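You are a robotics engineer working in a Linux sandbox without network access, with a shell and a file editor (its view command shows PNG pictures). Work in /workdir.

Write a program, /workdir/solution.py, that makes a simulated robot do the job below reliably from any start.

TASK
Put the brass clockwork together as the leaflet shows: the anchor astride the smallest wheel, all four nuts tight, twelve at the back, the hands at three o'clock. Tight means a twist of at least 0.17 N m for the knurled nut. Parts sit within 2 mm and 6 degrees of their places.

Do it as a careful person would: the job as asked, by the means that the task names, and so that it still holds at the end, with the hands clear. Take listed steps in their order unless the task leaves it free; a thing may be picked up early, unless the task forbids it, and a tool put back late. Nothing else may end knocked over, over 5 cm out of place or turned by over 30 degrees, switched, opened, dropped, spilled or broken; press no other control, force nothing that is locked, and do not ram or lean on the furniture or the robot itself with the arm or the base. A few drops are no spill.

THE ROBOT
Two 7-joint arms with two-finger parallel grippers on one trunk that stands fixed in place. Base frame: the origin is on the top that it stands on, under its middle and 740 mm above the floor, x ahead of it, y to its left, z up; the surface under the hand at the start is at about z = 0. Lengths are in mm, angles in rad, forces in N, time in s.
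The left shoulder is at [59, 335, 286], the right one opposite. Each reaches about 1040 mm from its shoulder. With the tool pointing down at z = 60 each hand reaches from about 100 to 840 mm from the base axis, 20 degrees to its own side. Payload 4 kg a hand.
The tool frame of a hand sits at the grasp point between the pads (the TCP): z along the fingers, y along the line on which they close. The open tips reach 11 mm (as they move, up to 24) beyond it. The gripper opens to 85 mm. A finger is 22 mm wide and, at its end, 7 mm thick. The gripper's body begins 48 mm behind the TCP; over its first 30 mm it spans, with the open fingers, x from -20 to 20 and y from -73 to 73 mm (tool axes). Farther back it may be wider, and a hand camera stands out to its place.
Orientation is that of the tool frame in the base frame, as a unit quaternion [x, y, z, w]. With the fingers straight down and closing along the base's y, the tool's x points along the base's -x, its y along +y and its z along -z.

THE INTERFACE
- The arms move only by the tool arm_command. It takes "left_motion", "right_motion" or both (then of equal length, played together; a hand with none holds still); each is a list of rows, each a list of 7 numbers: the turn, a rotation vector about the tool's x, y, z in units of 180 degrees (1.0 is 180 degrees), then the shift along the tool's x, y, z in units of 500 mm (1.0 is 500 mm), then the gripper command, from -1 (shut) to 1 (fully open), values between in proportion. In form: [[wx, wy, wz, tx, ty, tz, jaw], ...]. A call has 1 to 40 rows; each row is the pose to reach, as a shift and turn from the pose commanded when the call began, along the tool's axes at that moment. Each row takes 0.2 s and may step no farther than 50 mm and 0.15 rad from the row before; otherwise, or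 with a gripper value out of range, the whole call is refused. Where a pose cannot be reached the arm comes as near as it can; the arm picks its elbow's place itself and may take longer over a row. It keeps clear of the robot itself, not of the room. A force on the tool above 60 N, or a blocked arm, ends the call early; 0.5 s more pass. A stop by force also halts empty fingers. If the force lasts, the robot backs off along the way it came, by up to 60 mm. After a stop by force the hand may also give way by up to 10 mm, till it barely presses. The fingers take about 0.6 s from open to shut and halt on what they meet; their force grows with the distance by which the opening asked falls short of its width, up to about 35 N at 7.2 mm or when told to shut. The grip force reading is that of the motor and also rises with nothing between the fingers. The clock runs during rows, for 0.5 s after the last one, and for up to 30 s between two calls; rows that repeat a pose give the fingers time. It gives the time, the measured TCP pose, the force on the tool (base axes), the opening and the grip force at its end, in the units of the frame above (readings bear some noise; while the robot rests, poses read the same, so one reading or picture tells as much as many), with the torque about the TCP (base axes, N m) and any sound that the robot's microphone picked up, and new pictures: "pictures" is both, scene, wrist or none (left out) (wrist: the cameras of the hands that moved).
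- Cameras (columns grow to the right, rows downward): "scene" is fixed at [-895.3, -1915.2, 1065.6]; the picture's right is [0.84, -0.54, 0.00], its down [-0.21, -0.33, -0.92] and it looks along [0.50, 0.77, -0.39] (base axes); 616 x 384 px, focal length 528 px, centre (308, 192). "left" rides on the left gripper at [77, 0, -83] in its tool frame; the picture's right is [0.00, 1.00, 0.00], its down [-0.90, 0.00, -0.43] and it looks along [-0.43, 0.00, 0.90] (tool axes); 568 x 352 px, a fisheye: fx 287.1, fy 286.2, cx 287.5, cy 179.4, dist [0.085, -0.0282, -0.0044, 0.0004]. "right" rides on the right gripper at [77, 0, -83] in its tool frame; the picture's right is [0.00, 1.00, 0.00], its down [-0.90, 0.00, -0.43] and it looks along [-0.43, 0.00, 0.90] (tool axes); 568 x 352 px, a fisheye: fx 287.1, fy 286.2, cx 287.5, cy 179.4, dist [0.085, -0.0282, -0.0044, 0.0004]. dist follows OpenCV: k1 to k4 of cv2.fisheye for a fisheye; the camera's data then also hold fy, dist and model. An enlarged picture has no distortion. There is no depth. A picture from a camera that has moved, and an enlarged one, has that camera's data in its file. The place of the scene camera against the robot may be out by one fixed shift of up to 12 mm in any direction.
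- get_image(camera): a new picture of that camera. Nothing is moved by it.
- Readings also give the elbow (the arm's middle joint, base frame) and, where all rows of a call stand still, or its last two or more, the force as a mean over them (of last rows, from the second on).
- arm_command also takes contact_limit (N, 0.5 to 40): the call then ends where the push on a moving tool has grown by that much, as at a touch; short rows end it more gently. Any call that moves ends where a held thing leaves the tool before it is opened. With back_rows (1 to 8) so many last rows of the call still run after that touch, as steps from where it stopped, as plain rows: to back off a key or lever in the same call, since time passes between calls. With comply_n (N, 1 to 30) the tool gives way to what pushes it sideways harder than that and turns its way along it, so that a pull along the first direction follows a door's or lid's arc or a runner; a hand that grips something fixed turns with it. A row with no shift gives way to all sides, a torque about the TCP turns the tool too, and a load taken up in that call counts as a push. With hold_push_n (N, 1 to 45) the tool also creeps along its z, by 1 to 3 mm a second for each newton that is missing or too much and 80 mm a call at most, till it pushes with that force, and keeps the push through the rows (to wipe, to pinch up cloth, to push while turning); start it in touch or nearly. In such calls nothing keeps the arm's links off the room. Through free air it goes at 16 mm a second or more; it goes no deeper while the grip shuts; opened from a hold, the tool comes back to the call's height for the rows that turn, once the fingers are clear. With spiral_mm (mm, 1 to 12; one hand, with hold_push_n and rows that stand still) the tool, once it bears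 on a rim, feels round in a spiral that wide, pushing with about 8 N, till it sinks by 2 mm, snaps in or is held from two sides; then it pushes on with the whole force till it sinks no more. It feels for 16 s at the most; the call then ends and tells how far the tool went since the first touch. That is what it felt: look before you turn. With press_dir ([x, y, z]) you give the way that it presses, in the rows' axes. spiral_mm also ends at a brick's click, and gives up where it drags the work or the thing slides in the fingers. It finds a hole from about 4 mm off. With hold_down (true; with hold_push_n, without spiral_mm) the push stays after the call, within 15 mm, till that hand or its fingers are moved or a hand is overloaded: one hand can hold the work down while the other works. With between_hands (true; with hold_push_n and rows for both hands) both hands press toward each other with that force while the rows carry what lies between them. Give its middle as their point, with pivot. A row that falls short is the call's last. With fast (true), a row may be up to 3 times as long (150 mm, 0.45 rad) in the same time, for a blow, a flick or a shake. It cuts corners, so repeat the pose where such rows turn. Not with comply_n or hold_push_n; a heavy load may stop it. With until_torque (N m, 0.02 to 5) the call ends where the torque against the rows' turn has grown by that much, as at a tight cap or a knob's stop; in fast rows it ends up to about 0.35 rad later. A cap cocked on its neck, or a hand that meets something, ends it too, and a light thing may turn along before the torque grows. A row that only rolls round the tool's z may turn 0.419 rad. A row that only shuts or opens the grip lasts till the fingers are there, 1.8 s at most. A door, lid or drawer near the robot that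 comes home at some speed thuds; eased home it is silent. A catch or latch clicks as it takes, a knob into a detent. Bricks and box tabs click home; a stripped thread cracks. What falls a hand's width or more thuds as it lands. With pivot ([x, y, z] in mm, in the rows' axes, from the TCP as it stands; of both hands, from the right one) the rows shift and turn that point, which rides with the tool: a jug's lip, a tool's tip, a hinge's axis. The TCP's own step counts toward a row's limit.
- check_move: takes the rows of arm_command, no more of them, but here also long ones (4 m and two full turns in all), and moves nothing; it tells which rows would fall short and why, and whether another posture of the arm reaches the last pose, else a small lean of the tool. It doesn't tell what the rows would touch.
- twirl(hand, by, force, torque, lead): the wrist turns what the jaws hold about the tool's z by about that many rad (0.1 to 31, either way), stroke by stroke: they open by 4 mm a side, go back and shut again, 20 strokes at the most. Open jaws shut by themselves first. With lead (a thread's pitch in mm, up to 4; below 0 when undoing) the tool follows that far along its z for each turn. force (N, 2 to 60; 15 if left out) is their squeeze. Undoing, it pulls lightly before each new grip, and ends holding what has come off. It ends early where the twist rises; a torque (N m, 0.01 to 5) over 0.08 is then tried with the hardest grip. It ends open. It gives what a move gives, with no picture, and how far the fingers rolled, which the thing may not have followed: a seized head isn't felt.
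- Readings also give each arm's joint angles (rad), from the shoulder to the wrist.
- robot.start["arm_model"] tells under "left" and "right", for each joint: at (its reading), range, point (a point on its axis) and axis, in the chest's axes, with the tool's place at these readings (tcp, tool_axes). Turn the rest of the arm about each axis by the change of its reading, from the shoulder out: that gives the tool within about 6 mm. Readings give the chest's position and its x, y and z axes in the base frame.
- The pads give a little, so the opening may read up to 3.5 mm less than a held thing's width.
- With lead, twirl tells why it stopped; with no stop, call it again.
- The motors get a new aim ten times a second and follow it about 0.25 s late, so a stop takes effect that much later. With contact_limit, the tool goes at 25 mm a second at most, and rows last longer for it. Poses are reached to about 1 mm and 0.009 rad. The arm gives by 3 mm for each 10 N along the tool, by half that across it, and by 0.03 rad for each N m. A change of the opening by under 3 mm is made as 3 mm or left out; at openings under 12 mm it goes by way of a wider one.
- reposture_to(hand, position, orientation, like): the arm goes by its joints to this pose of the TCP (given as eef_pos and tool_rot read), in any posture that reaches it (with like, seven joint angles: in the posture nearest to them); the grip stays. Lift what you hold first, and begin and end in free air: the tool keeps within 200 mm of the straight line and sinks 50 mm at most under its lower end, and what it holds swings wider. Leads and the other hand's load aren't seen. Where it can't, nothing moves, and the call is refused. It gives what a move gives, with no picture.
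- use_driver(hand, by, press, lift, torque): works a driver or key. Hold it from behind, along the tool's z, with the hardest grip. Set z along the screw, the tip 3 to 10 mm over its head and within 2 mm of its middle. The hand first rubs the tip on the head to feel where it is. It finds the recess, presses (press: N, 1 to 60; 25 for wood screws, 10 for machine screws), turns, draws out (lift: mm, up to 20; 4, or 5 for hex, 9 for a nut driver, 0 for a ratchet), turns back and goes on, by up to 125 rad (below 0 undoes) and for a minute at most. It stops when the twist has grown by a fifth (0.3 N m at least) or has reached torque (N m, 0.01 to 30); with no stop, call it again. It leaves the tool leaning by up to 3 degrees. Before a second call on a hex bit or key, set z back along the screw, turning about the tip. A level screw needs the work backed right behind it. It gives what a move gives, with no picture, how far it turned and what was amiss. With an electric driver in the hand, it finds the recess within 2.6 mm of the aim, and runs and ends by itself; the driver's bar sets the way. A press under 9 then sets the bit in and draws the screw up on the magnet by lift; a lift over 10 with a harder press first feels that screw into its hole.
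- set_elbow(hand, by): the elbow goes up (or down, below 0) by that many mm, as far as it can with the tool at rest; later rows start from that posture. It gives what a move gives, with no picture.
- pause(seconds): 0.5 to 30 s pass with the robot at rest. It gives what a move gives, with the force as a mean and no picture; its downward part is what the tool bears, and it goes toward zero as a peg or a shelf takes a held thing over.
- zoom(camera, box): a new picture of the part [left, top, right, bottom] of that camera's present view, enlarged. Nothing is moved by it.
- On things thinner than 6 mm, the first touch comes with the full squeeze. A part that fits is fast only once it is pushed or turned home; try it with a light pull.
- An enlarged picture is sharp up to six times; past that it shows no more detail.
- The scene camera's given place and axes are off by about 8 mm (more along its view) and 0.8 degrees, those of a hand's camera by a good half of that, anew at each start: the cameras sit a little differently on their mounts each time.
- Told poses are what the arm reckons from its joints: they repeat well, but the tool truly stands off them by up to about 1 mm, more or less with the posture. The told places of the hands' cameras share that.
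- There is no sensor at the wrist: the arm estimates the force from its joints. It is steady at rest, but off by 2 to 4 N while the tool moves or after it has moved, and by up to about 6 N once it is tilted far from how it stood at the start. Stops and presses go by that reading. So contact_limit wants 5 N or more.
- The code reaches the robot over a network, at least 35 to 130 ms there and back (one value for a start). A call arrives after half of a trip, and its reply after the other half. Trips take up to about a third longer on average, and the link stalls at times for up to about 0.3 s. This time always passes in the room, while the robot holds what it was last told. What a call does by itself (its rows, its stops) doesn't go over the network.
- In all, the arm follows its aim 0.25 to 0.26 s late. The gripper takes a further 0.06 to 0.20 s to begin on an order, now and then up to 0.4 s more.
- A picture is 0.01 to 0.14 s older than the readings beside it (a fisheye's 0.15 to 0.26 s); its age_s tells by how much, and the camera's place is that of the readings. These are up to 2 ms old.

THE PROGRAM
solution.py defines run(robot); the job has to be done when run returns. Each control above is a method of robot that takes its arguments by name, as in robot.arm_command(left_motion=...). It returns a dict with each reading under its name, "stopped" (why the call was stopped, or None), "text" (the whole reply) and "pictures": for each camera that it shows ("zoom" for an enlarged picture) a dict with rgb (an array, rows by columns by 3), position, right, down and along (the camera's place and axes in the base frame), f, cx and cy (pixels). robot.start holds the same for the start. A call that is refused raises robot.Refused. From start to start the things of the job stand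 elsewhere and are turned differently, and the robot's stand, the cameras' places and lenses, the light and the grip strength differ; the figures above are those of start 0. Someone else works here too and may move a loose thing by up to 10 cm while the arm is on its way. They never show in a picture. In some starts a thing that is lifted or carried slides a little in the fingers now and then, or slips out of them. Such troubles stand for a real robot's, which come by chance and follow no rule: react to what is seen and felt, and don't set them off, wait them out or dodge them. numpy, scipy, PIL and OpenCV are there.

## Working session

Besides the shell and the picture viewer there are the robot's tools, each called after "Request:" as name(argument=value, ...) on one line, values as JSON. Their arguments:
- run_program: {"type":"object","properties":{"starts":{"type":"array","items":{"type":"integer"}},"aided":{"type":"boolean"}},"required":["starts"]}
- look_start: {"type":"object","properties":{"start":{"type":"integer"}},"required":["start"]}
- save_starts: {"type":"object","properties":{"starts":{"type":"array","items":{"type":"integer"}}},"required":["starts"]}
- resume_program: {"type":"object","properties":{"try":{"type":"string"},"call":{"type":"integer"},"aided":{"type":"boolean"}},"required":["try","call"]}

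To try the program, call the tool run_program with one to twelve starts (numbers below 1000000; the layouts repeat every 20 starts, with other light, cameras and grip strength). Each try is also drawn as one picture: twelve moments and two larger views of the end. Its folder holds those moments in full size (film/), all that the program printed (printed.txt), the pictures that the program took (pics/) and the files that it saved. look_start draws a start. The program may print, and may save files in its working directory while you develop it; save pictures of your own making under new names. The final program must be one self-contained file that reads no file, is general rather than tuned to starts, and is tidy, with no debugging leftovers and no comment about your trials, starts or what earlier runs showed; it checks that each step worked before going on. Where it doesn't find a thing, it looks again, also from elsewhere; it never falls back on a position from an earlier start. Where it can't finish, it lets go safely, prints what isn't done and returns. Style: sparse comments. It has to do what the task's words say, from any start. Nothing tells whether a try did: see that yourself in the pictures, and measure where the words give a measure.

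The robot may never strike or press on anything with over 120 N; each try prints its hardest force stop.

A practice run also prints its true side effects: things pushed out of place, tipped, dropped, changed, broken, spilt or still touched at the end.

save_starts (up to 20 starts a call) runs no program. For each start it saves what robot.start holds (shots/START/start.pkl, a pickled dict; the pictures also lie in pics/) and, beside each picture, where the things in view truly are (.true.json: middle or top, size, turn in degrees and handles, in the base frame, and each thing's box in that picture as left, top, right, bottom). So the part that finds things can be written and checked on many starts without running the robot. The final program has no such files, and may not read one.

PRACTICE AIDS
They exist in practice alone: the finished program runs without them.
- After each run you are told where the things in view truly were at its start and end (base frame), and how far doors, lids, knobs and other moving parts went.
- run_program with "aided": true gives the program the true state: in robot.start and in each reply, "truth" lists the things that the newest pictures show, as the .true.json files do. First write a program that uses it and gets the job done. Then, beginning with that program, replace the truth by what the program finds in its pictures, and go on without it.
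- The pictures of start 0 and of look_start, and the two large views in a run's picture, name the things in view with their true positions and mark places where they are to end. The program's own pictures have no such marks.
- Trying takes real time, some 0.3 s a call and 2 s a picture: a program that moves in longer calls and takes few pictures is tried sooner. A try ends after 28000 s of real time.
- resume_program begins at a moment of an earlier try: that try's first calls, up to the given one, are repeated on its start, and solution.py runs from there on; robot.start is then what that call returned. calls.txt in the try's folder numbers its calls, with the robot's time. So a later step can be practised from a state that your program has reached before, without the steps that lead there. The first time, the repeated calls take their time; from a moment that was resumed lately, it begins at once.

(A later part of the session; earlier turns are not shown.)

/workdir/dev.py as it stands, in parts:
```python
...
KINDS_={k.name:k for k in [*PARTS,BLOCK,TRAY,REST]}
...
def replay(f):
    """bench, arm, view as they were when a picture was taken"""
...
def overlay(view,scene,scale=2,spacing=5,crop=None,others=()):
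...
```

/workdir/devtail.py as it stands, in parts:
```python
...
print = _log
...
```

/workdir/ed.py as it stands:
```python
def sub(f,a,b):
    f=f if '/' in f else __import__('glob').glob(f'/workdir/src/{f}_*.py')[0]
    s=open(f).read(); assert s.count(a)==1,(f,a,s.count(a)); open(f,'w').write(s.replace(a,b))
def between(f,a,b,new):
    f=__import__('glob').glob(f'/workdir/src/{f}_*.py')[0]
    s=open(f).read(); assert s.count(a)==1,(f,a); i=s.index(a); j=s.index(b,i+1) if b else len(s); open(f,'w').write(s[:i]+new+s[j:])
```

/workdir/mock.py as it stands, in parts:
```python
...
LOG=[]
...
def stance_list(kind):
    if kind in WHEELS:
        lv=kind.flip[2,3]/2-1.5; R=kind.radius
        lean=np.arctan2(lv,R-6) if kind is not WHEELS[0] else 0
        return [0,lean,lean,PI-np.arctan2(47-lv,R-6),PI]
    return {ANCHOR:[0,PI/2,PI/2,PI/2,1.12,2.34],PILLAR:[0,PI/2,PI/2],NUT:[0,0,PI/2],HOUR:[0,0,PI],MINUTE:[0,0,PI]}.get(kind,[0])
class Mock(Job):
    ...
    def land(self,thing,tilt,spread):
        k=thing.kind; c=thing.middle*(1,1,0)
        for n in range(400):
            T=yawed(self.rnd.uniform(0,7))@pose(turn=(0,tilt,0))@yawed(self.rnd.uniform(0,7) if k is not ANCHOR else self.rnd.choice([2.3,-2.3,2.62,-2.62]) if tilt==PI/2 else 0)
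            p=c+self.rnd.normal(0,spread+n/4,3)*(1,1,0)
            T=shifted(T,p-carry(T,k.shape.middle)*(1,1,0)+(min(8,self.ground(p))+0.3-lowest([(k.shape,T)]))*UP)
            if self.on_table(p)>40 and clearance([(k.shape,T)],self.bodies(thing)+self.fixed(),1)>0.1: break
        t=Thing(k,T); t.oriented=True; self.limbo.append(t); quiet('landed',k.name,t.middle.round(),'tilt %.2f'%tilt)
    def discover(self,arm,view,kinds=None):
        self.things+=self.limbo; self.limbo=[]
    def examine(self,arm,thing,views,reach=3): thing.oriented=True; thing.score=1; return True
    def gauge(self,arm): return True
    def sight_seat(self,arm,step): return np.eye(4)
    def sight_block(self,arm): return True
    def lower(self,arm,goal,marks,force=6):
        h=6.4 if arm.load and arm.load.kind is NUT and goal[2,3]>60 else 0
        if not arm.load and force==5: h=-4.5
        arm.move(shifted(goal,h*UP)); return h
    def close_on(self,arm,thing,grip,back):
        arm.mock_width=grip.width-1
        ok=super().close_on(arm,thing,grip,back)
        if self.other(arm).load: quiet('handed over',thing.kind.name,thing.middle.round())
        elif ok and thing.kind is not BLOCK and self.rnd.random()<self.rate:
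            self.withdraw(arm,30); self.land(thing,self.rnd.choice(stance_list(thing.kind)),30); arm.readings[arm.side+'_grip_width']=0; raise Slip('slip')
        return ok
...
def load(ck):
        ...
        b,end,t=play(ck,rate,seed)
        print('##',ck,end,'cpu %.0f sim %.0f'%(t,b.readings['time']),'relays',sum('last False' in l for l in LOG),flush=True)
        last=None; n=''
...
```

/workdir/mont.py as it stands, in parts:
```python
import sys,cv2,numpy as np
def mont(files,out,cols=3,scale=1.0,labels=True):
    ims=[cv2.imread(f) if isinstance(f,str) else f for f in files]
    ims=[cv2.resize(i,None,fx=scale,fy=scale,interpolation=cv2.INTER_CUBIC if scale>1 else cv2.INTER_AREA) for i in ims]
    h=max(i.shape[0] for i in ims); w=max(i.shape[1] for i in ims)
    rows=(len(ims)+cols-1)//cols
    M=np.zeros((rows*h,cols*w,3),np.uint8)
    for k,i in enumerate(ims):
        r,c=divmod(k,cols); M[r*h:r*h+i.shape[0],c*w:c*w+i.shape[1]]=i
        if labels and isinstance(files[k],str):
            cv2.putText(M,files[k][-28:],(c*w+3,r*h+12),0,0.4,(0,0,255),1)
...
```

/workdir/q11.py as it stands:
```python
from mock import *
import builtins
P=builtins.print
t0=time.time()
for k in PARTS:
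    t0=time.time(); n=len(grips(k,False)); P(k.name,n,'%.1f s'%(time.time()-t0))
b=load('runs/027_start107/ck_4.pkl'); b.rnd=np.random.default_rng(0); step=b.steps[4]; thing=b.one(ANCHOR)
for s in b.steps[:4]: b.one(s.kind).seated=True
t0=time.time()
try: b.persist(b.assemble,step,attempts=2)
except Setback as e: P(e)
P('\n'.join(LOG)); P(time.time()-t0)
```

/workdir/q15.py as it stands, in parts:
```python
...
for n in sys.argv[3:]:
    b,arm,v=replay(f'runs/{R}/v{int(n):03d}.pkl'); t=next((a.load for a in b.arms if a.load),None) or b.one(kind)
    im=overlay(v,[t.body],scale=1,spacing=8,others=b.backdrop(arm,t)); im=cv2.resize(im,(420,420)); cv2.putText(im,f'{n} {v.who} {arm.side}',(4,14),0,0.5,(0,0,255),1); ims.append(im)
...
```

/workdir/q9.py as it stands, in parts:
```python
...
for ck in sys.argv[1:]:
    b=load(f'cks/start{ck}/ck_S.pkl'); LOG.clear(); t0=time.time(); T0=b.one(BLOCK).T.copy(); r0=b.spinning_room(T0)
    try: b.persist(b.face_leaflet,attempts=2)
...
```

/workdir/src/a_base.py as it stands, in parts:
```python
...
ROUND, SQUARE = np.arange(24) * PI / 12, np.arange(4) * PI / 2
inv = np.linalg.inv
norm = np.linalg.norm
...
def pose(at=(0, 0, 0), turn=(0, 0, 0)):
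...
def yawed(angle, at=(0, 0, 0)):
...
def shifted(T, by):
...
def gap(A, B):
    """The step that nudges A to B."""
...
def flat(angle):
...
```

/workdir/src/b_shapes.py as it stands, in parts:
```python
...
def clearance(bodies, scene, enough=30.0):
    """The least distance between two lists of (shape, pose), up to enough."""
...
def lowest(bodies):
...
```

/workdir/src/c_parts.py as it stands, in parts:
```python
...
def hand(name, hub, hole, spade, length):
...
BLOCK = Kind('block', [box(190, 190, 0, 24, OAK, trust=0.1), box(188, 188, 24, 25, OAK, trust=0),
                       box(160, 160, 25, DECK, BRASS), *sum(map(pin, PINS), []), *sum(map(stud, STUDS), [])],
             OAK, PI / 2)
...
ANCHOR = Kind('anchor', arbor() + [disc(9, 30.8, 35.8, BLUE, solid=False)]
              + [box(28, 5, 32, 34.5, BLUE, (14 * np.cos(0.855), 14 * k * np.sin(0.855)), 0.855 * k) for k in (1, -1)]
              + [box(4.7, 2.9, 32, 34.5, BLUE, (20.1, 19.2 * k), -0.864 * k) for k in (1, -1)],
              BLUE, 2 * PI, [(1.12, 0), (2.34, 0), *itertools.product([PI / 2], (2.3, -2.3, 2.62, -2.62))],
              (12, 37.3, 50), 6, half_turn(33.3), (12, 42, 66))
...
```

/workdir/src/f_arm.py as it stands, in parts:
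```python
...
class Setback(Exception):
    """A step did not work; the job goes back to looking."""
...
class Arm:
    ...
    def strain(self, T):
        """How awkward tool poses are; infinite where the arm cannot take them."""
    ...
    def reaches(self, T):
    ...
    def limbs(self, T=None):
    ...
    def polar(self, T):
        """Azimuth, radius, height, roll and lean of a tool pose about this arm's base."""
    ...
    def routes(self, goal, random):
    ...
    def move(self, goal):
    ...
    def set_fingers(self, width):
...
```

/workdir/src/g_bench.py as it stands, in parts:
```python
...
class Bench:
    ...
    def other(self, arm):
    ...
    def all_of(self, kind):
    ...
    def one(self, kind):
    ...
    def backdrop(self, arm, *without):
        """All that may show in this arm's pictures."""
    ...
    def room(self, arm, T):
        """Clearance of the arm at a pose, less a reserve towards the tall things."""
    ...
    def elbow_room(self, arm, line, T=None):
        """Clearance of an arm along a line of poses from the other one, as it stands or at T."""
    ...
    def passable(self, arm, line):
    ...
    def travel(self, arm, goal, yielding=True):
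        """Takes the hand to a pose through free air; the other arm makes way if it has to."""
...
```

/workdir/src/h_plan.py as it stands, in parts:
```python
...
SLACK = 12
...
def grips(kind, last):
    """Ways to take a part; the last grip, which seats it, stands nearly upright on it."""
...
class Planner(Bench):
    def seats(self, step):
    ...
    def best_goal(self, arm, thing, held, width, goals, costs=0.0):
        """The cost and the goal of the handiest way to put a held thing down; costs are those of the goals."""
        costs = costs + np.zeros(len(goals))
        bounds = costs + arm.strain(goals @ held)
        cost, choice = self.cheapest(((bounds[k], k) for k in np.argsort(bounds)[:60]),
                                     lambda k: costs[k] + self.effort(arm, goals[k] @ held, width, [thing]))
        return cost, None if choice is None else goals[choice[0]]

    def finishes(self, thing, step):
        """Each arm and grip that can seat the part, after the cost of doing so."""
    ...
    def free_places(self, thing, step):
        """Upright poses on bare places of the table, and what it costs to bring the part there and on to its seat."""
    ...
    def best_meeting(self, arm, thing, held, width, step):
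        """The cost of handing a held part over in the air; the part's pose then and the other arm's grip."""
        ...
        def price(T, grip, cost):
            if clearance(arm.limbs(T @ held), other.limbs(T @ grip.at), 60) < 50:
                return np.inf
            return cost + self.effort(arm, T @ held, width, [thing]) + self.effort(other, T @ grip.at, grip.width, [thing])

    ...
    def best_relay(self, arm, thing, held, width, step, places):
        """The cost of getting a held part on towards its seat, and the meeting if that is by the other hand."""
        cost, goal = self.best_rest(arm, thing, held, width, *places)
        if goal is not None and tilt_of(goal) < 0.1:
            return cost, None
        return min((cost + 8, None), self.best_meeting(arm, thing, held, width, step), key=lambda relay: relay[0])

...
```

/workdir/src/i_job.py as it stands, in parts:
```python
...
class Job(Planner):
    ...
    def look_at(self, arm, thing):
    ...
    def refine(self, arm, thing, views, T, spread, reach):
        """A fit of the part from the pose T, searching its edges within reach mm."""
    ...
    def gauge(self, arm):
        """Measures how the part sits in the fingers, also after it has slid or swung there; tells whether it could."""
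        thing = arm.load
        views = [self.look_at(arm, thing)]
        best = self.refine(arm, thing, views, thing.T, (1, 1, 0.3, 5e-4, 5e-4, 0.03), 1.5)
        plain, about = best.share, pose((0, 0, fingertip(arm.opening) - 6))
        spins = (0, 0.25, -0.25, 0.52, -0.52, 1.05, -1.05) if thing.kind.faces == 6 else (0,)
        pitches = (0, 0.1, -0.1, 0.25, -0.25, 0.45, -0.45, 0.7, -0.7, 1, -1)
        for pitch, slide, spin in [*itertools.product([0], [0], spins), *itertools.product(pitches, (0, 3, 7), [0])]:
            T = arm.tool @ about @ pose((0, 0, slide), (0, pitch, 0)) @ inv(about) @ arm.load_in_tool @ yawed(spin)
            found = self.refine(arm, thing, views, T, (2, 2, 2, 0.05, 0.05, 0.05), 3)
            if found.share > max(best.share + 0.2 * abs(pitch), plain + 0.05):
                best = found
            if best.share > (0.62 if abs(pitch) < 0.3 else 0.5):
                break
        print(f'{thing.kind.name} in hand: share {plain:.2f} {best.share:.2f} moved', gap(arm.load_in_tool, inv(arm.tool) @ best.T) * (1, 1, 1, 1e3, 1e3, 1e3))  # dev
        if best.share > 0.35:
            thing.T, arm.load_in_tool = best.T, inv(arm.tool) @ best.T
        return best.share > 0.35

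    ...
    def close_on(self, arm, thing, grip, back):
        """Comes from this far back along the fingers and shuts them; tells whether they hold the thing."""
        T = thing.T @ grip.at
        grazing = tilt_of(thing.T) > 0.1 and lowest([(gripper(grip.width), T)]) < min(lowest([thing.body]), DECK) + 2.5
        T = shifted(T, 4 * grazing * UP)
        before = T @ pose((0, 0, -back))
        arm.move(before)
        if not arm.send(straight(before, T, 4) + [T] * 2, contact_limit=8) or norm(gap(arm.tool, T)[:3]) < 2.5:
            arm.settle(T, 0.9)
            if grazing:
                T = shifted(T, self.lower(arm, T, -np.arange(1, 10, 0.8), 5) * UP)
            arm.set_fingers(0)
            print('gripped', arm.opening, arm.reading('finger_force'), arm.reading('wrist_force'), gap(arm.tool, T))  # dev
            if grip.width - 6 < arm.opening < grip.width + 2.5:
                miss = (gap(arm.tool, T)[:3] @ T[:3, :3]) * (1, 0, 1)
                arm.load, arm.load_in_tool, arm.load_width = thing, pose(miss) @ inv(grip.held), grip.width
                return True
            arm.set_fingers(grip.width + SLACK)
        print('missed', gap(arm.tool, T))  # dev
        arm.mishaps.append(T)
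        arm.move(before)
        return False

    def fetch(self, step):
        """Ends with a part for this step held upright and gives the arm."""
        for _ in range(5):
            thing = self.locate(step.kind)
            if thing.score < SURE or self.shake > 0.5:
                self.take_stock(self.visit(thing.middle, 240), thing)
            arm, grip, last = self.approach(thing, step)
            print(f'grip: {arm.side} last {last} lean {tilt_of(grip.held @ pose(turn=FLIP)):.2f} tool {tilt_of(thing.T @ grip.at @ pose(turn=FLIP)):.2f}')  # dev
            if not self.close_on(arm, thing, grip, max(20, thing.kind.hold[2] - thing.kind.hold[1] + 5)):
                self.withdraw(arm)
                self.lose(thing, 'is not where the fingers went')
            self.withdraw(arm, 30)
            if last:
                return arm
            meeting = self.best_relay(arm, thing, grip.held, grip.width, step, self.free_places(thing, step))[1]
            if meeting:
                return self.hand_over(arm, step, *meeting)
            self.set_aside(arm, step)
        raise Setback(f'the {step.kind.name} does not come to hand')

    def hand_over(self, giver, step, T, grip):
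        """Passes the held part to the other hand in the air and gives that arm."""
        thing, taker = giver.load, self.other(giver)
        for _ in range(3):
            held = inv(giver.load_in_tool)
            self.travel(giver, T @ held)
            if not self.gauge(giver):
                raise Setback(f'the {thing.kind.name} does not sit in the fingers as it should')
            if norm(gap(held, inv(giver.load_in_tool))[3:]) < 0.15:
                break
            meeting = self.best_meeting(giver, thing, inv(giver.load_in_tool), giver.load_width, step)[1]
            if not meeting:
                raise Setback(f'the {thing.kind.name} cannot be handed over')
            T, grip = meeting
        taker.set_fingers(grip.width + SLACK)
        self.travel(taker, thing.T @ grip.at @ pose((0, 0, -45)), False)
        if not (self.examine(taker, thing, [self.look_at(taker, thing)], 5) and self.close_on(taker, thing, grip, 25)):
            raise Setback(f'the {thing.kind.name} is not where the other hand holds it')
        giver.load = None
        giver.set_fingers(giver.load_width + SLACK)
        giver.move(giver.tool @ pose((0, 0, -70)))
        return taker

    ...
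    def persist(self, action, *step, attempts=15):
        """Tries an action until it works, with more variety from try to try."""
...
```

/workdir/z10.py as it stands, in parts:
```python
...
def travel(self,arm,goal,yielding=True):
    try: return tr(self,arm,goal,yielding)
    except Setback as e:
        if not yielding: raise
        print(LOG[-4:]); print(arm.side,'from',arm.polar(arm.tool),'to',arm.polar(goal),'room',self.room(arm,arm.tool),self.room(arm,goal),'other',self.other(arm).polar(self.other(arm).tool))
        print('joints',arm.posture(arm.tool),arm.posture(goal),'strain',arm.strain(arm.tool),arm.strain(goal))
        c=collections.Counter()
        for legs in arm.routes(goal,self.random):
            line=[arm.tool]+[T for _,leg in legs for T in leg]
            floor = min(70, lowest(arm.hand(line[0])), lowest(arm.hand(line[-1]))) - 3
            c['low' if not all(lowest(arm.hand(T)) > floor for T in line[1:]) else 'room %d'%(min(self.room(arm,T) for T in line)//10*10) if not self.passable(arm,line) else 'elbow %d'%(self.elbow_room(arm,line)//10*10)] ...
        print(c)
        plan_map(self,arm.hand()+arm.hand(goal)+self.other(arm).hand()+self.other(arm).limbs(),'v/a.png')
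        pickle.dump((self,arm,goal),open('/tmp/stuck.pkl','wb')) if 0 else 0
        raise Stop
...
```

View /workdir/v/a.png

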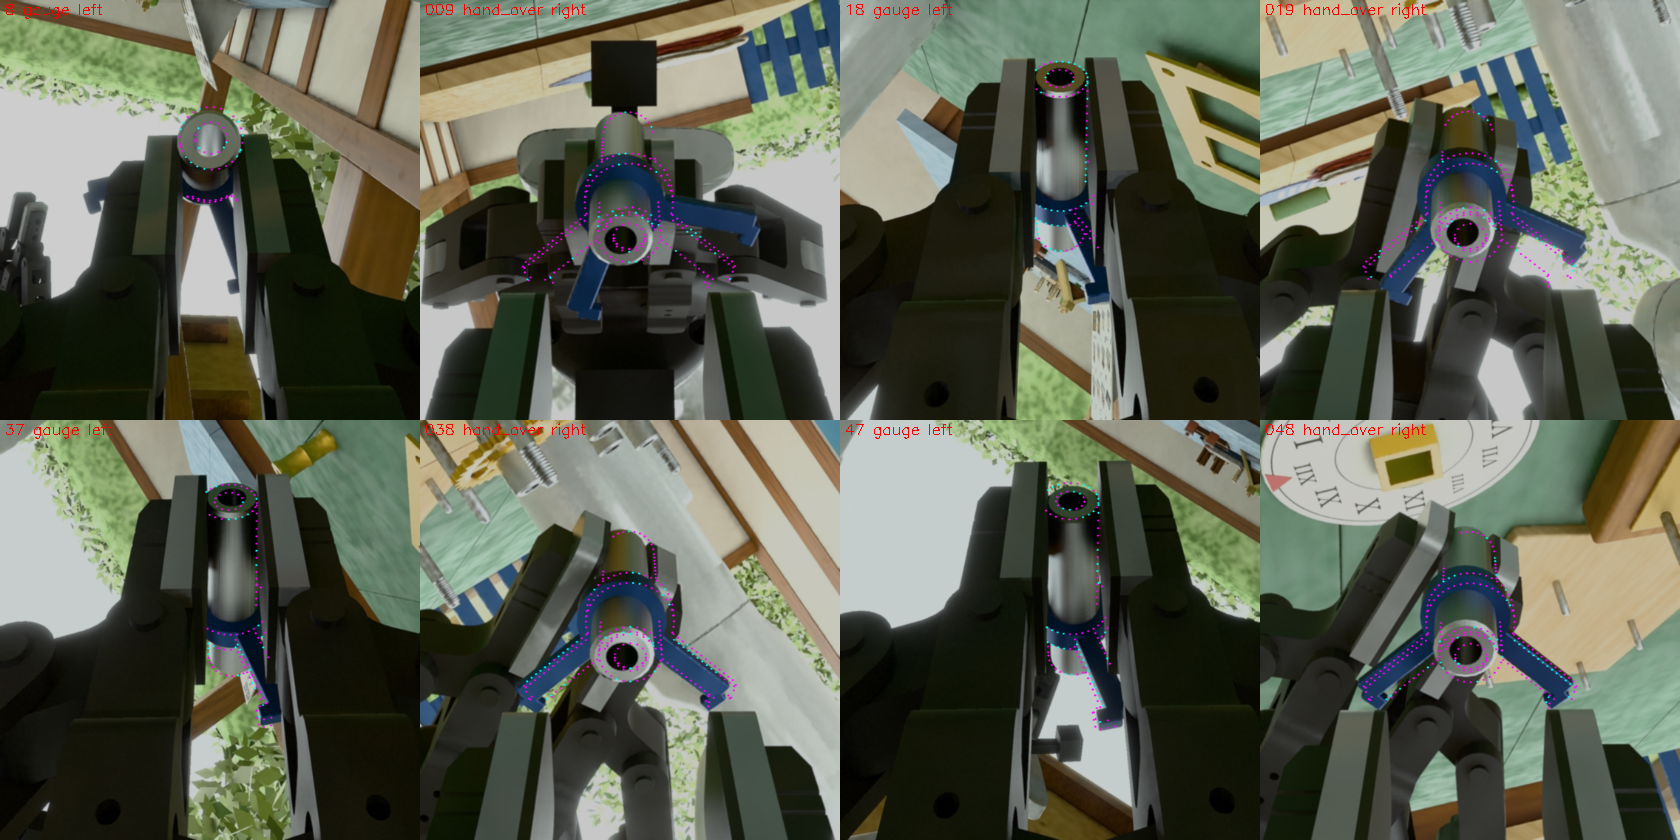

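```bash
cd /workdir && cat > q16.py <<'E'
from dev import *
R=sys.argv[1]; ims=[]
for n in sys.argv[2:]:
    b,arm,v=replay(f'runs/{R}/v{int(n):03d}.pkl'); t=b.other(arm).load; out=[]; t0=time.time()
    for spin in (0,0.26,-0.26,0.52,-0.52):
        row=[]
        for hop in [(0,0,0)]+[2.5*flat(a) for a in SQUARE]:
            f=b.refine(arm,t,[v],t.T@yawed(spin,hop),(2,2,2,0.03,0.03,0.03),3); out.append(f); row.append(f.share)
        print(n,spin,np.array(row))
    f=max(out,key=lambda f:f.share); print('   best',gap(np.eye(4),inv(t.T)@f.T),'%.1f s'%(time.time()-t0))
    ims.append(cv2.resize(overlay(v,[(t.kind.shape,f.T)],scale=1,spacing=8,others=b.backdrop(arm,t)),(420,420)))
mont(ims,'v/a.png',4)
E
python q16.py 028_start107 9 19 38 48
```

```text
9 0 [0.57 0.21 0.17 0.22 0.57]
9 0.26 [0.55 0.16 0.15 0.14 0.56]
9 -0.26 [0.51 0.23 0.13 0.52 0.51]
9 0.52 [0.82 0.82 0.22 0.82 0.82]
9 -0.52 [0.51 0.19 0.11 0.13 0.51]
   best [-1.21 -2.01  3.04 -0.01  0.    0.52] 1.9 s
19 0 [0.27 0.23 0.19 0.57 0.28]
19 0.26 [0.88 0.34 0.27 0.88 0.88]
19 -0.26 [0.26 0.25 0.15 0.52 0.53]
19 0.52 [0.31 0.23 0.25 0.63 0.31]
19 -0.52 [0.22 0.2  0.14 0.51 0.21]
   best [-1.78 -1.94  1.43 -0.01 -0.    0.26] 2.4 s
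38 0 [0.87 0.45 0.27 0.86 0.87]
38 0.26 [0.61 0.27 0.2  0.6  0.61]
38 -0.26 [0.58 0.31 0.21 0.57 0.58]
38 0.52 [0.56 0.24 0.14 0.57 0.55]
38 -0.52 [0.57 0.28 0.19 0.58 0.25]
   best [-1.41 -1.89  2.27 -0.01  0.    0.01] 2.4 s
48 0 [0.88 0.41 0.28 0.87 0.88]
48 0.26 [0.58 0.24 0.17 0.61 0.61]
48 -0.26 [0.59 0.23 0.19 0.59 0.58]
48 0.52 [0.56 0.21 0.14 0.56 0.56]
48 -0.52 [0.55 0.22 0.17 0.54 0.56]
   best [-2.31 -1.17  2.33 -0.   -0.01  0.  ] 1.9 s
```

View /workdir/v/a.png

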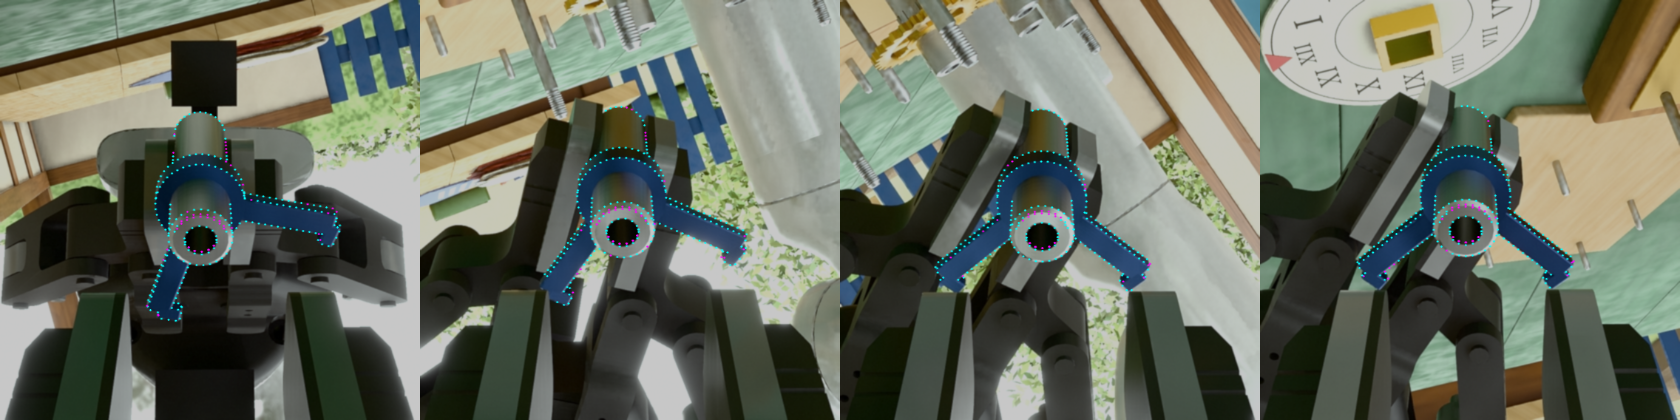

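```bash
cd /workdir && cat > q17.py <<'E'
from dev import *
b,arm,v=replay('runs/028_start107/v028.pkl'); t=arm.load; o=b.other(arm); arm.load_width=12
print('giver',arm.polar(arm.tool),'taker',o.polar(o.tool),t.middle)
o.readings['right_grip_width']=24
for g in grips(ANCHOR,True):
    if g.family: continue
    goal=t.T@g.at@pose((0,0,-45))
    if not o.reaches(goal): continue
    c=collections.Counter()
    for legs in o.routes(goal,b.random):
        line=[o.tool]+[T for _,leg in legs for T in leg]
        floor = min(70, lowest(o.hand(line[0])), lowest(o.hand(line[-1]))) - 3
        c['low' if not all(lowest(o.hand(T)) > floor for T in line[1:]) else 'room %d'%(min(b.room(o,T) for T in line)//5*5) if not b.passable(o,line) else 'elbow %d'%(b.elbow_room(o,line)//5*5)]+=1
    print(o.polar(goal),'strain %.1f room %.0f elbow %.0f'%(o.strain(goal),b.room(o,goal),b.elbow_room(o,[goal])),dict(c))
E
python q17.py
```

```text
giver [ -0.77 473.69 129.6    0.51  -0.79  -0.13] taker [ -0.6  309.99 320.    -0.    -0.     0.  ] [383.44  -0.53 125.96]
[  0.96 443.22 153.18  -0.67  -1.16  -0.09] strain 1.2 room -8 elbow 33 {'elbow -5': 3, 'elbow 30': 4, 'elbow 15': 6, 'elbow 20': 3, 'elbow 0': 1, 'elbow 10': 2, 'elbow 5': 4, 'elbow -20': 1, 'room -15': 1, 'elbow -15': 2}
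[  0.96 443.22 153.18   0.38  -1.16  -0.09] strain 0.4 room -8 elbow 33 {'elbow -20': 8, 'elbow 30': 4, 'elbow 15': 7, 'elbow 20': 5, 'elbow -25': 2, 'elbow -15': 3, 'elbow 5': 1, 'elbow -35': 1, 'elbow -40': 1, 'elbow -10': 1, 'elbow 25': 1, 'elbow -5': 1}
[  0.96 443.22 153.18   1.43  -1.16  -0.09] strain 0.2 room -8 elbow 33 {'elbow -15': 4, 'elbow 30': 4, 'elbow 15': 6, 'elbow 20': 3, 'elbow 0': 1, 'elbow -10': 1, 'elbow -25': 1, 'elbow 5': 3, 'room -15': 1, 'room -10': 1, 'elbow -45': 1, 'elbow -20': 3, 'elbow -5': 1}
[  0.96 443.22 153.18   2.48  -1.16  -0.09] strain 0.6 room -8 elbow 33 {'elbow -15': 4, 'elbow 30': 4, 'elbow 15': 8, 'elbow 20': 3, 'elbow -5': 1, 'elbow -10': 3, 'elbow 10': 1, 'elbow -30': 1, 'room -15': 3, 'elbow -20': 7, 'room -10': 1, 'elbow 0': 1}
[  0.96 443.22 153.18  -2.76  -1.16  -0.09] strain 2.6 room -8 elbow 33 {'elbow 0': 1, 'elbow -5': 2, 'room -15': 1, 'elbow 15': 2, 'elbow -10': 2, 'elbow 5': 2, 'elbow -20': 5, 'elbow 10': 1, 'elbow -35': 1}
```

```bash
cd /workdir && python - <<'E'
from ed import *
sub('h','''            if clearance(arm.limbs(T @ held), other.limbs(T @ grip.at), 60) < 50:
                return np.inf
''','''            before = T @ grip.at @ pose((0, 0, -45))
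            if clearance(arm.limbs(T @ held), other.limbs(before), 60) < 50 or self.room(other, before) < 15:
                return np.inf
''')
sub('i','''        spins = (0, 0.25, -0.25, 0.52, -0.52, 1.05, -1.05) if thing.kind.faces == 6 else (0,)
        pitches = (0, 0.1, -0.1, 0.25, -0.25, 0.45, -0.45, 0.7, -0.7, 1, -1)
        for pitch, slide, spin in [*itertools.product([0], [0], spins), *itertools.product(pitches, (0, 3, 7), [0])]:
            T = arm.tool @ about @ pose((0, 0, slide), (0, pitch, 0)) @ inv(about) @ arm.load_in_tool @ yawed(spin)
''','''        for pitch, slide in itertools.product((0, 0.1, -0.1, 0.25, -0.25, 0.45, -0.45, 0.7, -0.7, 1, -1), (0, 3, 7)):
            T = arm.tool @ about @ pose((0, 0, slide), (0, pitch, 0)) @ inv(about) @ arm.load_in_tool
''')
sub('i','''                arm.load, arm.load_in_tool, arm.load_width = thing, pose(miss) @ inv(grip.held), grip.width
''','''                on_corners = thing.kind.faces == 6 and arm.opening > grip.width - 0.6
                arm.load, arm.load_width = thing, grip.width
                arm.load_in_tool = pose(miss) @ inv(grip.at if on_corners else grip.held)
''')
sub('i','''            meeting = self.best_relay(arm, thing, grip.held, grip.width, step, self.free_places(thing, step))[1]
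            if meeting:
                return self.hand_over(arm, step, *meeting)
''','''            if self.best_relay(arm, thing, inv(arm.load_in_tool), grip.width, step, self.free_places(thing, step))[1]:
                return self.hand_over(arm, step)
''')
between('i','    def hand_over(self','    def lower(self','''    def sight_load(self, taker, giver):
        """Measures the part in one hand with the camera of the other; tells whether it could."""
        thing = giver.load
        views, hops = [self.look_at(taker, thing)], [(0, 0, 0), *3 * flat(SQUARE)]
        found = max((self.refine(taker, thing, views, thing.T @ yawed(spin, hop), (2, 2, 2, 0.03, 0.03, 0.03), 3)
                     for spin, hop in itertools.product((0, 0.26, -0.26, 0.52, -0.52), hops)), key=lambda found: found.share)
        print(f'{thing.kind.name} in the other hand: share {found.share:.2f} moved', gap(np.eye(4), inv(thing.T) @ found.T))  # dev
        if found.share > 0.6:
            thing.T, giver.load_in_tool = found.T, inv(giver.tool) @ found.T
        return found.share > 0.6

    def hand_over(self, giver, step):
        """Passes the held part to the other hand in the air and gives that arm."""
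        thing, taker = giver.load, self.other(giver)
        for _ in range(4):
            held = inv(giver.load_in_tool)
            meeting = self.best_meeting(giver, thing, held, giver.load_width, step)[1]
            if not meeting:
                break
            T, grip = meeting
            self.travel(giver, T @ held)
            if self.gauge(giver) and norm(gap(held, inv(giver.load_in_tool))[3:]) > 0.2:
                continue
            taker.set_fingers(grip.width + SLACK)
            self.travel(taker, thing.T @ grip.at @ pose((0, 0, -45)), False)
            if not self.sight_load(taker, giver):
                break
            if norm(gap(T, thing.T)[3:]) < 0.25 and self.close_on(taker, thing, grip, 25):
                giver.load = None
                giver.set_fingers(giver.load_width + SLACK)
                giver.move(giver.tool @ pose((0, 0, -45)))
                return taker
        raise Setback(f'the {thing.kind.name} cannot be handed over')

''')
sub('h','''        """The cost of getting a held part on towards its seat, and the meeting if that is by the other hand."""''',
 '''        """The cost of getting a held part on towards its seat, and whether that is by the other hand."""''')
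sub('h','''            return cost, None
        return min((cost + 8, None), self.best_meeting(arm, thing, held, width, step), key=lambda relay: relay[0])
''','''            return cost, False
        return min((cost + 8, False), (self.best_meeting(arm, thing, held, width, step)[0], True))
''')
sub('./mock.py',"    def gauge(self,arm): return True\n","    def gauge(self,arm): return True\n    def sight_load(self,a,b): return True\n")
E
python q11.py | tail -n +12
cat > q18.py <<'E'
"""drop a kind in each stance at random places and see whether the mock gets it seated"""
from mock import *
import builtins
P=builtins.print
kind=KINDS_[sys.argv[1]]; N=int(sys.argv[2]); cks=['060','103','106','113','69','110']
for seed in range(int(os.environ.get('S0',0)),N):
    ck=['60','103','106','113','69','110','115'][seed%7]
    b=load(f'cks/start{ck}/ck_S.pkl'); b.rnd=np.random.default_rng(seed); LOG.clear()
    k=next(n for n,s in enumerate(b.steps) if s.kind is kind); step=b.steps[k]
    for s in b.steps[:k]:
        t=next(t for t in b.all_of(s.kind) if not t.seated); t.T=b.seats(s)[0]; t.seated=True; s.part=t
    thing=b.one(kind); b.things=[t for t in b.things if t.kind is not kind]
    if seed%2: thing.T=shifted(thing.T,(b.one(BLOCK).middle-thing.middle)*b.rnd.uniform(0,0.7))
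    tilts=stance_list(kind)[1:]; tilt=tilts[seed%len(tilts)]
    b.land(thing,tilt,40); b.discover(None,None); t0=time.time(); end='ok'
    try: b.persist(b.assemble,step,attempts=5)
    except Setback as e: end='FAILED'
    P(seed,ck,end,'cpu %.0f'%(time.time()-t0),' | '.join(l.replace('grip: ','').replace('last ','').replace(kind.name+' ','')[:44] for l in LOG if l.startswith(('landed','grip:','handed','Setb','!!')))[:330],flush=True)
E
python q18.py anchor 20
```

```text
plan anchor: direct inf relay 21.6
grip: left last False lean 1.35 tool 0.23
gripped 11 0.1 [0.0, 0.0, 0.0] [-0.  0. -0. -0.  0.  0.]
tipped at 1.57
landed anchor [241. 556.  12.] tilt 1.57
plan anchor: direct inf relay 11.1
grip: left last False lean 1.34 tool 0.23
gripped 11 0.1 [0.0, 0.0, 0.0] [ 0. -0.  0. -0. -0. -0.]
gripped 11 0.0 [0.0, 0.0, 0.0] [ 0.  0.  0. -0. -0.  0.]
handed over anchor [273. -20. 121.]
confirm [0. 0. 0. 0. 0. 0.]
4.191561937332153
0 60 FAILED cpu 7 landed [ 76. 242.  14.] tilt 1.57 | Setback: no grip on the anchor | Setback: no grip on the anchor | Setback: no grip on the anchor | Setback: no grip on the anchor | Setback: no grip on the anchor
1 103 ok cpu 7 landed [235. 256.  22.] tilt 1.57 | right False lean 1.80 tool 0.23 | landed [145.  78.  12.] tilt 1.57 | left False lean 1.35 tool 0.22 | left True lean 0.00 tool 0.00
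2 106 ok cpu 9 landed [780. 227.  12.] tilt 1.57 | left False lean 1.94 tool 0.37 | handed over [521. 105. 132.] | Setback: the needs another grip | left True lean 0.30 tool 0.30
3 113 ok cpu 1 landed [186. 380.  10.] tilt 1.12 | left True lean 0.15 tool 0.97
4 69 ok cpu 4 landed [920.  38.  17.] tilt 2.34 | right False lean 2.54 tool 0.77 | handed over [401. 162. 172.]
5 110 ok cpu 4 landed [291. 236.  20.] tilt 1.57 | left False lean 1.35 tool 0.22 | left True lean 0.00 tool 0.00
6 115 ok cpu 2 landed [202. 406.  12.] tilt 1.57 | left False lean 2.09 tool 0.52 | handed over [398. 102. 132.]
7 60 ok cpu 3 landed [138. 115.  14.] tilt 1.57 | left False lean 1.35 tool 0.22 | left True lean 0.00 tool 0.00
8 103 ok cpu 4 landed [132. 364.  10.] tilt 1.12 | left False lean 0.45 tool 1.09 | left True lean 0.00 tool 0.00
9 106 ok cpu 8 landed [655. 195.  17.] tilt 2.34 | right False lean 2.69 tool 0.35 | handed over [374. 156. 112.]
10 113 FAILED cpu 5 landed [129. 434.  12.] tilt 1.57 | Setback: no grip on the anchor | Setback: no grip on the anchor | Setback: no grip on the anchor | Setback: no grip on the anchor | Setback: no grip on the anchor
11 69 FAILED cpu 4 landed [940.  52.  14.] tilt 1.57 | Setback: no grip on the anchor | Setback: no grip on the anchor | Setback: no grip on the anchor | Setback: no grip on the anchor | Setback: no grip on the anchor
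12 110 ok cpu 4 landed [271. 449.  14.] tilt 1.57 | left False lean 1.35 tool 0.22 | left True lean 0.00 tool 0.00
13 115 ok cpu 3 landed [358.  86.  18.] tilt 1.12 | left False lean 0.45 tool 0.67 | left True lean 0.00 tool 0.00
14 60 ok cpu 3 landed [ 11. 175.  17.] tilt 2.34 | left False lean 1.79 tool 0.55 | handed over [389. -30. 120.]
15 103 ok cpu 3 landed [213. 231.  20.] tilt 1.57 | left False lean 1.34 tool 0.31 | handed over [ 283. -146.  123.]
16 106 ok cpu 2 landed [835. 237.  14.] tilt 1.57 | left False lean 0.45 tool 1.12 | left True lean 0.00 tool 0.00
17 113 ok cpu 3 landed [215. 212.  14.] tilt 1.57 | left False lean 2.24 tool 0.67 | handed over [537. -25. 116.]
18 69 ok cpu 2 landed [947.  14.  10.] tilt 1.12 | right False lean 1.94 tool 0.82 | handed over [516.  31. 120.]
19 110 ok cpu 3 landed [275. 275.  25.] tilt 2.34 | left False lean 1.94 tool 0.40 | handed over [386. -30. 118.]
```

```bash
cd /workdir && python q12.py 2>&1| head -1; grep -n '25[0-9]\|23[0-9]\|24[0-9]' src_ctx4/*.py | grep -i 'span\|reach' | head; grep -h '!!' runs/02[3-8]*/log.txt | grep -v reposture | cut -c1-260 | head -12
```

```text
[[-3.05433, 3.05433], [-2.19911, 2.19911], [-3.05433, 3.05433], [0.03491, 2.53073], [-3.05433, 3.05433], [-2.04204, 2.04204], [-3.05433, 3.05433]]
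src_ctx4/f_arm.py:92:        if not (252 < span < 722 and bent_down > 0.03 and forearm @ T[:3, 2] > -0.37 and abs(roll) < 2.6):
 221.3   330    !! right the arm fell short | from [  0.18 613.46 417.1    0.     0.    -0.25] to [ -0.22 292.12 224.06   0.     0.     0.  ] got [ -0.22 301.62 240.4   -0.    -0.02  -0.02] joints [-0.063, 0.052, 0.148, 2.04, 0.009, 1.033, -0.012] elbow [81.9,
 266.1   375    !! left the arm fell short | from [ -1.3  681.29  55.6   -1.5   -0.     0.  ] to [ -1.3  681.98  65.85  -1.5    0.     0.  ] got [ -1.3  680.53  56.2   -1.5    0.    -0.  ] joints [1.297, 1.136, 0.009, 0.75, -0.005, 1.257, 1.503] elbow [167.9, 
 270.1   378    !! left the arm fell short | from [ -1.3  680.91  55.7   -1.5    0.    -0.  ] to [ -1.3  680.91 119.7   -1.5    0.    -0.  ] got [ -1.3  682.45 130.    -1.5    0.    -0.  ] joints [1.295, 1.079, -0.002, 0.635, 0.003, 1.426, 1.497] elbow [166.0,
 292.0   399    !! left the arm fell short | from [ -1.29 680.95  55.    -1.5    0.     0.01] to [ -1.29 681.73  65.85  -1.5    0.     0.  ] got [ -1.29 680.54  56.1   -1.5    0.    -0.  ] joints [1.293, 1.131, -0.002, 0.761, 0.005, 1.246, 1.499] elbow [169.0,
 296.0   402    !! left the arm fell short | from [ -1.3  681.06  55.3   -1.5    0.    -0.  ] to [ -1.3  681.06 119.3   -1.5    0.    -0.  ] got [ -1.3  682.08 130.4   -1.5    0.    -0.  ] joints [1.29, 1.072, -0.014, 0.649, 0.014, 1.414, 1.496] elbow [166.9, 
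 319.8   425    !! left the arm fell short | from [ -1.3  680.98  54.8   -1.51   0.     0.01] to [ -1.3  681.7   65.85  -1.5    0.     0.  ] got [ -1.3  680.51  56.2   -1.5    0.    -0.01] joints [1.288, 1.131, -0.019, 0.761, 0.017, 1.243, 1.496] elbow [172.0,
 324.3   428    !! left the arm fell short | from [ -1.3 681.2  55.1  -1.5  -0.    0. ] to [ -1.3 681.2 119.1  -1.5  -0.    0. ] got [ -1.3  681.72 129.8   -1.49  -0.    -0.01] joints [1.283, 1.07, -0.03, 0.658, 0.023, 1.405, 1.487] elbow [170.0, -22.0, 488.0]
 347.0   447    !! left the arm fell short | from [ -1.3  681.29  54.5   -1.49  -0.     0.  ] to [ -1.3  681.9   74.85  -1.5    0.     0.  ] got [ -1.29 677.64  55.    -1.49  -0.     0.01] joints [1.288, 1.14, -0.012, 0.745, 0.01, 1.267, 1.491] elbow [171.9, -
 350.8   450    !! left the arm fell short | from [ -1.29 677.42  55.5   -1.5    0.     0.01] to [ -1.29 677.42 119.5   -1.5    0.     0.01] got [ -1.29 682.29 139.6   -1.49  -0.    -0.  ] joints [1.286, 1.073, -0.024, 0.616, 0.021, 1.45, 1.489] elbow [169.2, 
 380.8   475    !! left the arm fell short | from [ -1.29 678.2   54.8   -1.5    0.     0.01] to [ -1.29 679.19  65.85  -1.5    0.     0.  ] got [ -1.29 678.14  55.2   -1.49  -0.     0.  ] joints [1.288, 1.131, -0.003, 0.764, 0.002, 1.248, 1.499] elbow [170.7,
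 384.4   477    !! left the arm fell short | from [ -1.29 678.52  55.9   -1.49  -0.     0.  ] to [ -1.29 678.52 119.9   -1.49  -0.     0.  ] got [ -1.29 679.65 130.4   -1.5   -0.    -0.  ] joints [1.288, 1.066, -0.014, 0.661, 0.014, 1.41, 1.497] elbow [168.1, 
 412.5   502    !! left the arm fell short | from [ -1.29 678.33  54.7   -1.49  -0.01  -0.  ] to [ -1.29 678.88  65.85  -1.5    0.     0.  ] got [ -1.29 677.7   55.5   -1.49   0.01   0.  ] joints [1.293, 1.127, 0.005, 0.771, 0.0, 1.243, 1.494] elbow [169.0, -3
```

```bash
cd /workdir; wc -l src/*; cat build.sh mk.py
```

```text
    96 src/a_base.py
   151 src/b_shapes.py
   152 src/c_parts.py
   221 src/d_vision.py
   163 src/e_search.py
   275 src/f_arm.py
   297 src/g_bench.py
   277 src/h_plan.py
   531 src/i_job.py
  2163 total
#!/bin/bash
# build.sh [tail files...]
cd /workdir; cat src/*.py "$@" > solution.py; python -c "import ast;ast.parse(open('solution.py').read())"
"""mk.py [last step] [run dir] [checkpoint]"""
import sys,subprocess,re,os
last=int(sys.argv[1]) if len(sys.argv)>1 else 99; blob=b''; calls=0
if len(sys.argv)>3:
    blob=open(f'{sys.argv[2]}/ck_{sys.argv[3]}.pkl','rb').read()
    calls=int(re.findall(rf'checkpoint {sys.argv[3]} after call (\d+)',open(sys.argv[2]+'/log.txt').read())[-1]); print('resume at call',calls)
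open('x_cfg.py','w').write(f'\nBLOB={blob!r}\nCALLS={calls}\nLAST={last}\nSKIP=()\n'+os.environ.get('X','')+'\n')
subprocess.run(['./build.sh','devtail.py','x_cfg.py','x_main.py'])
```

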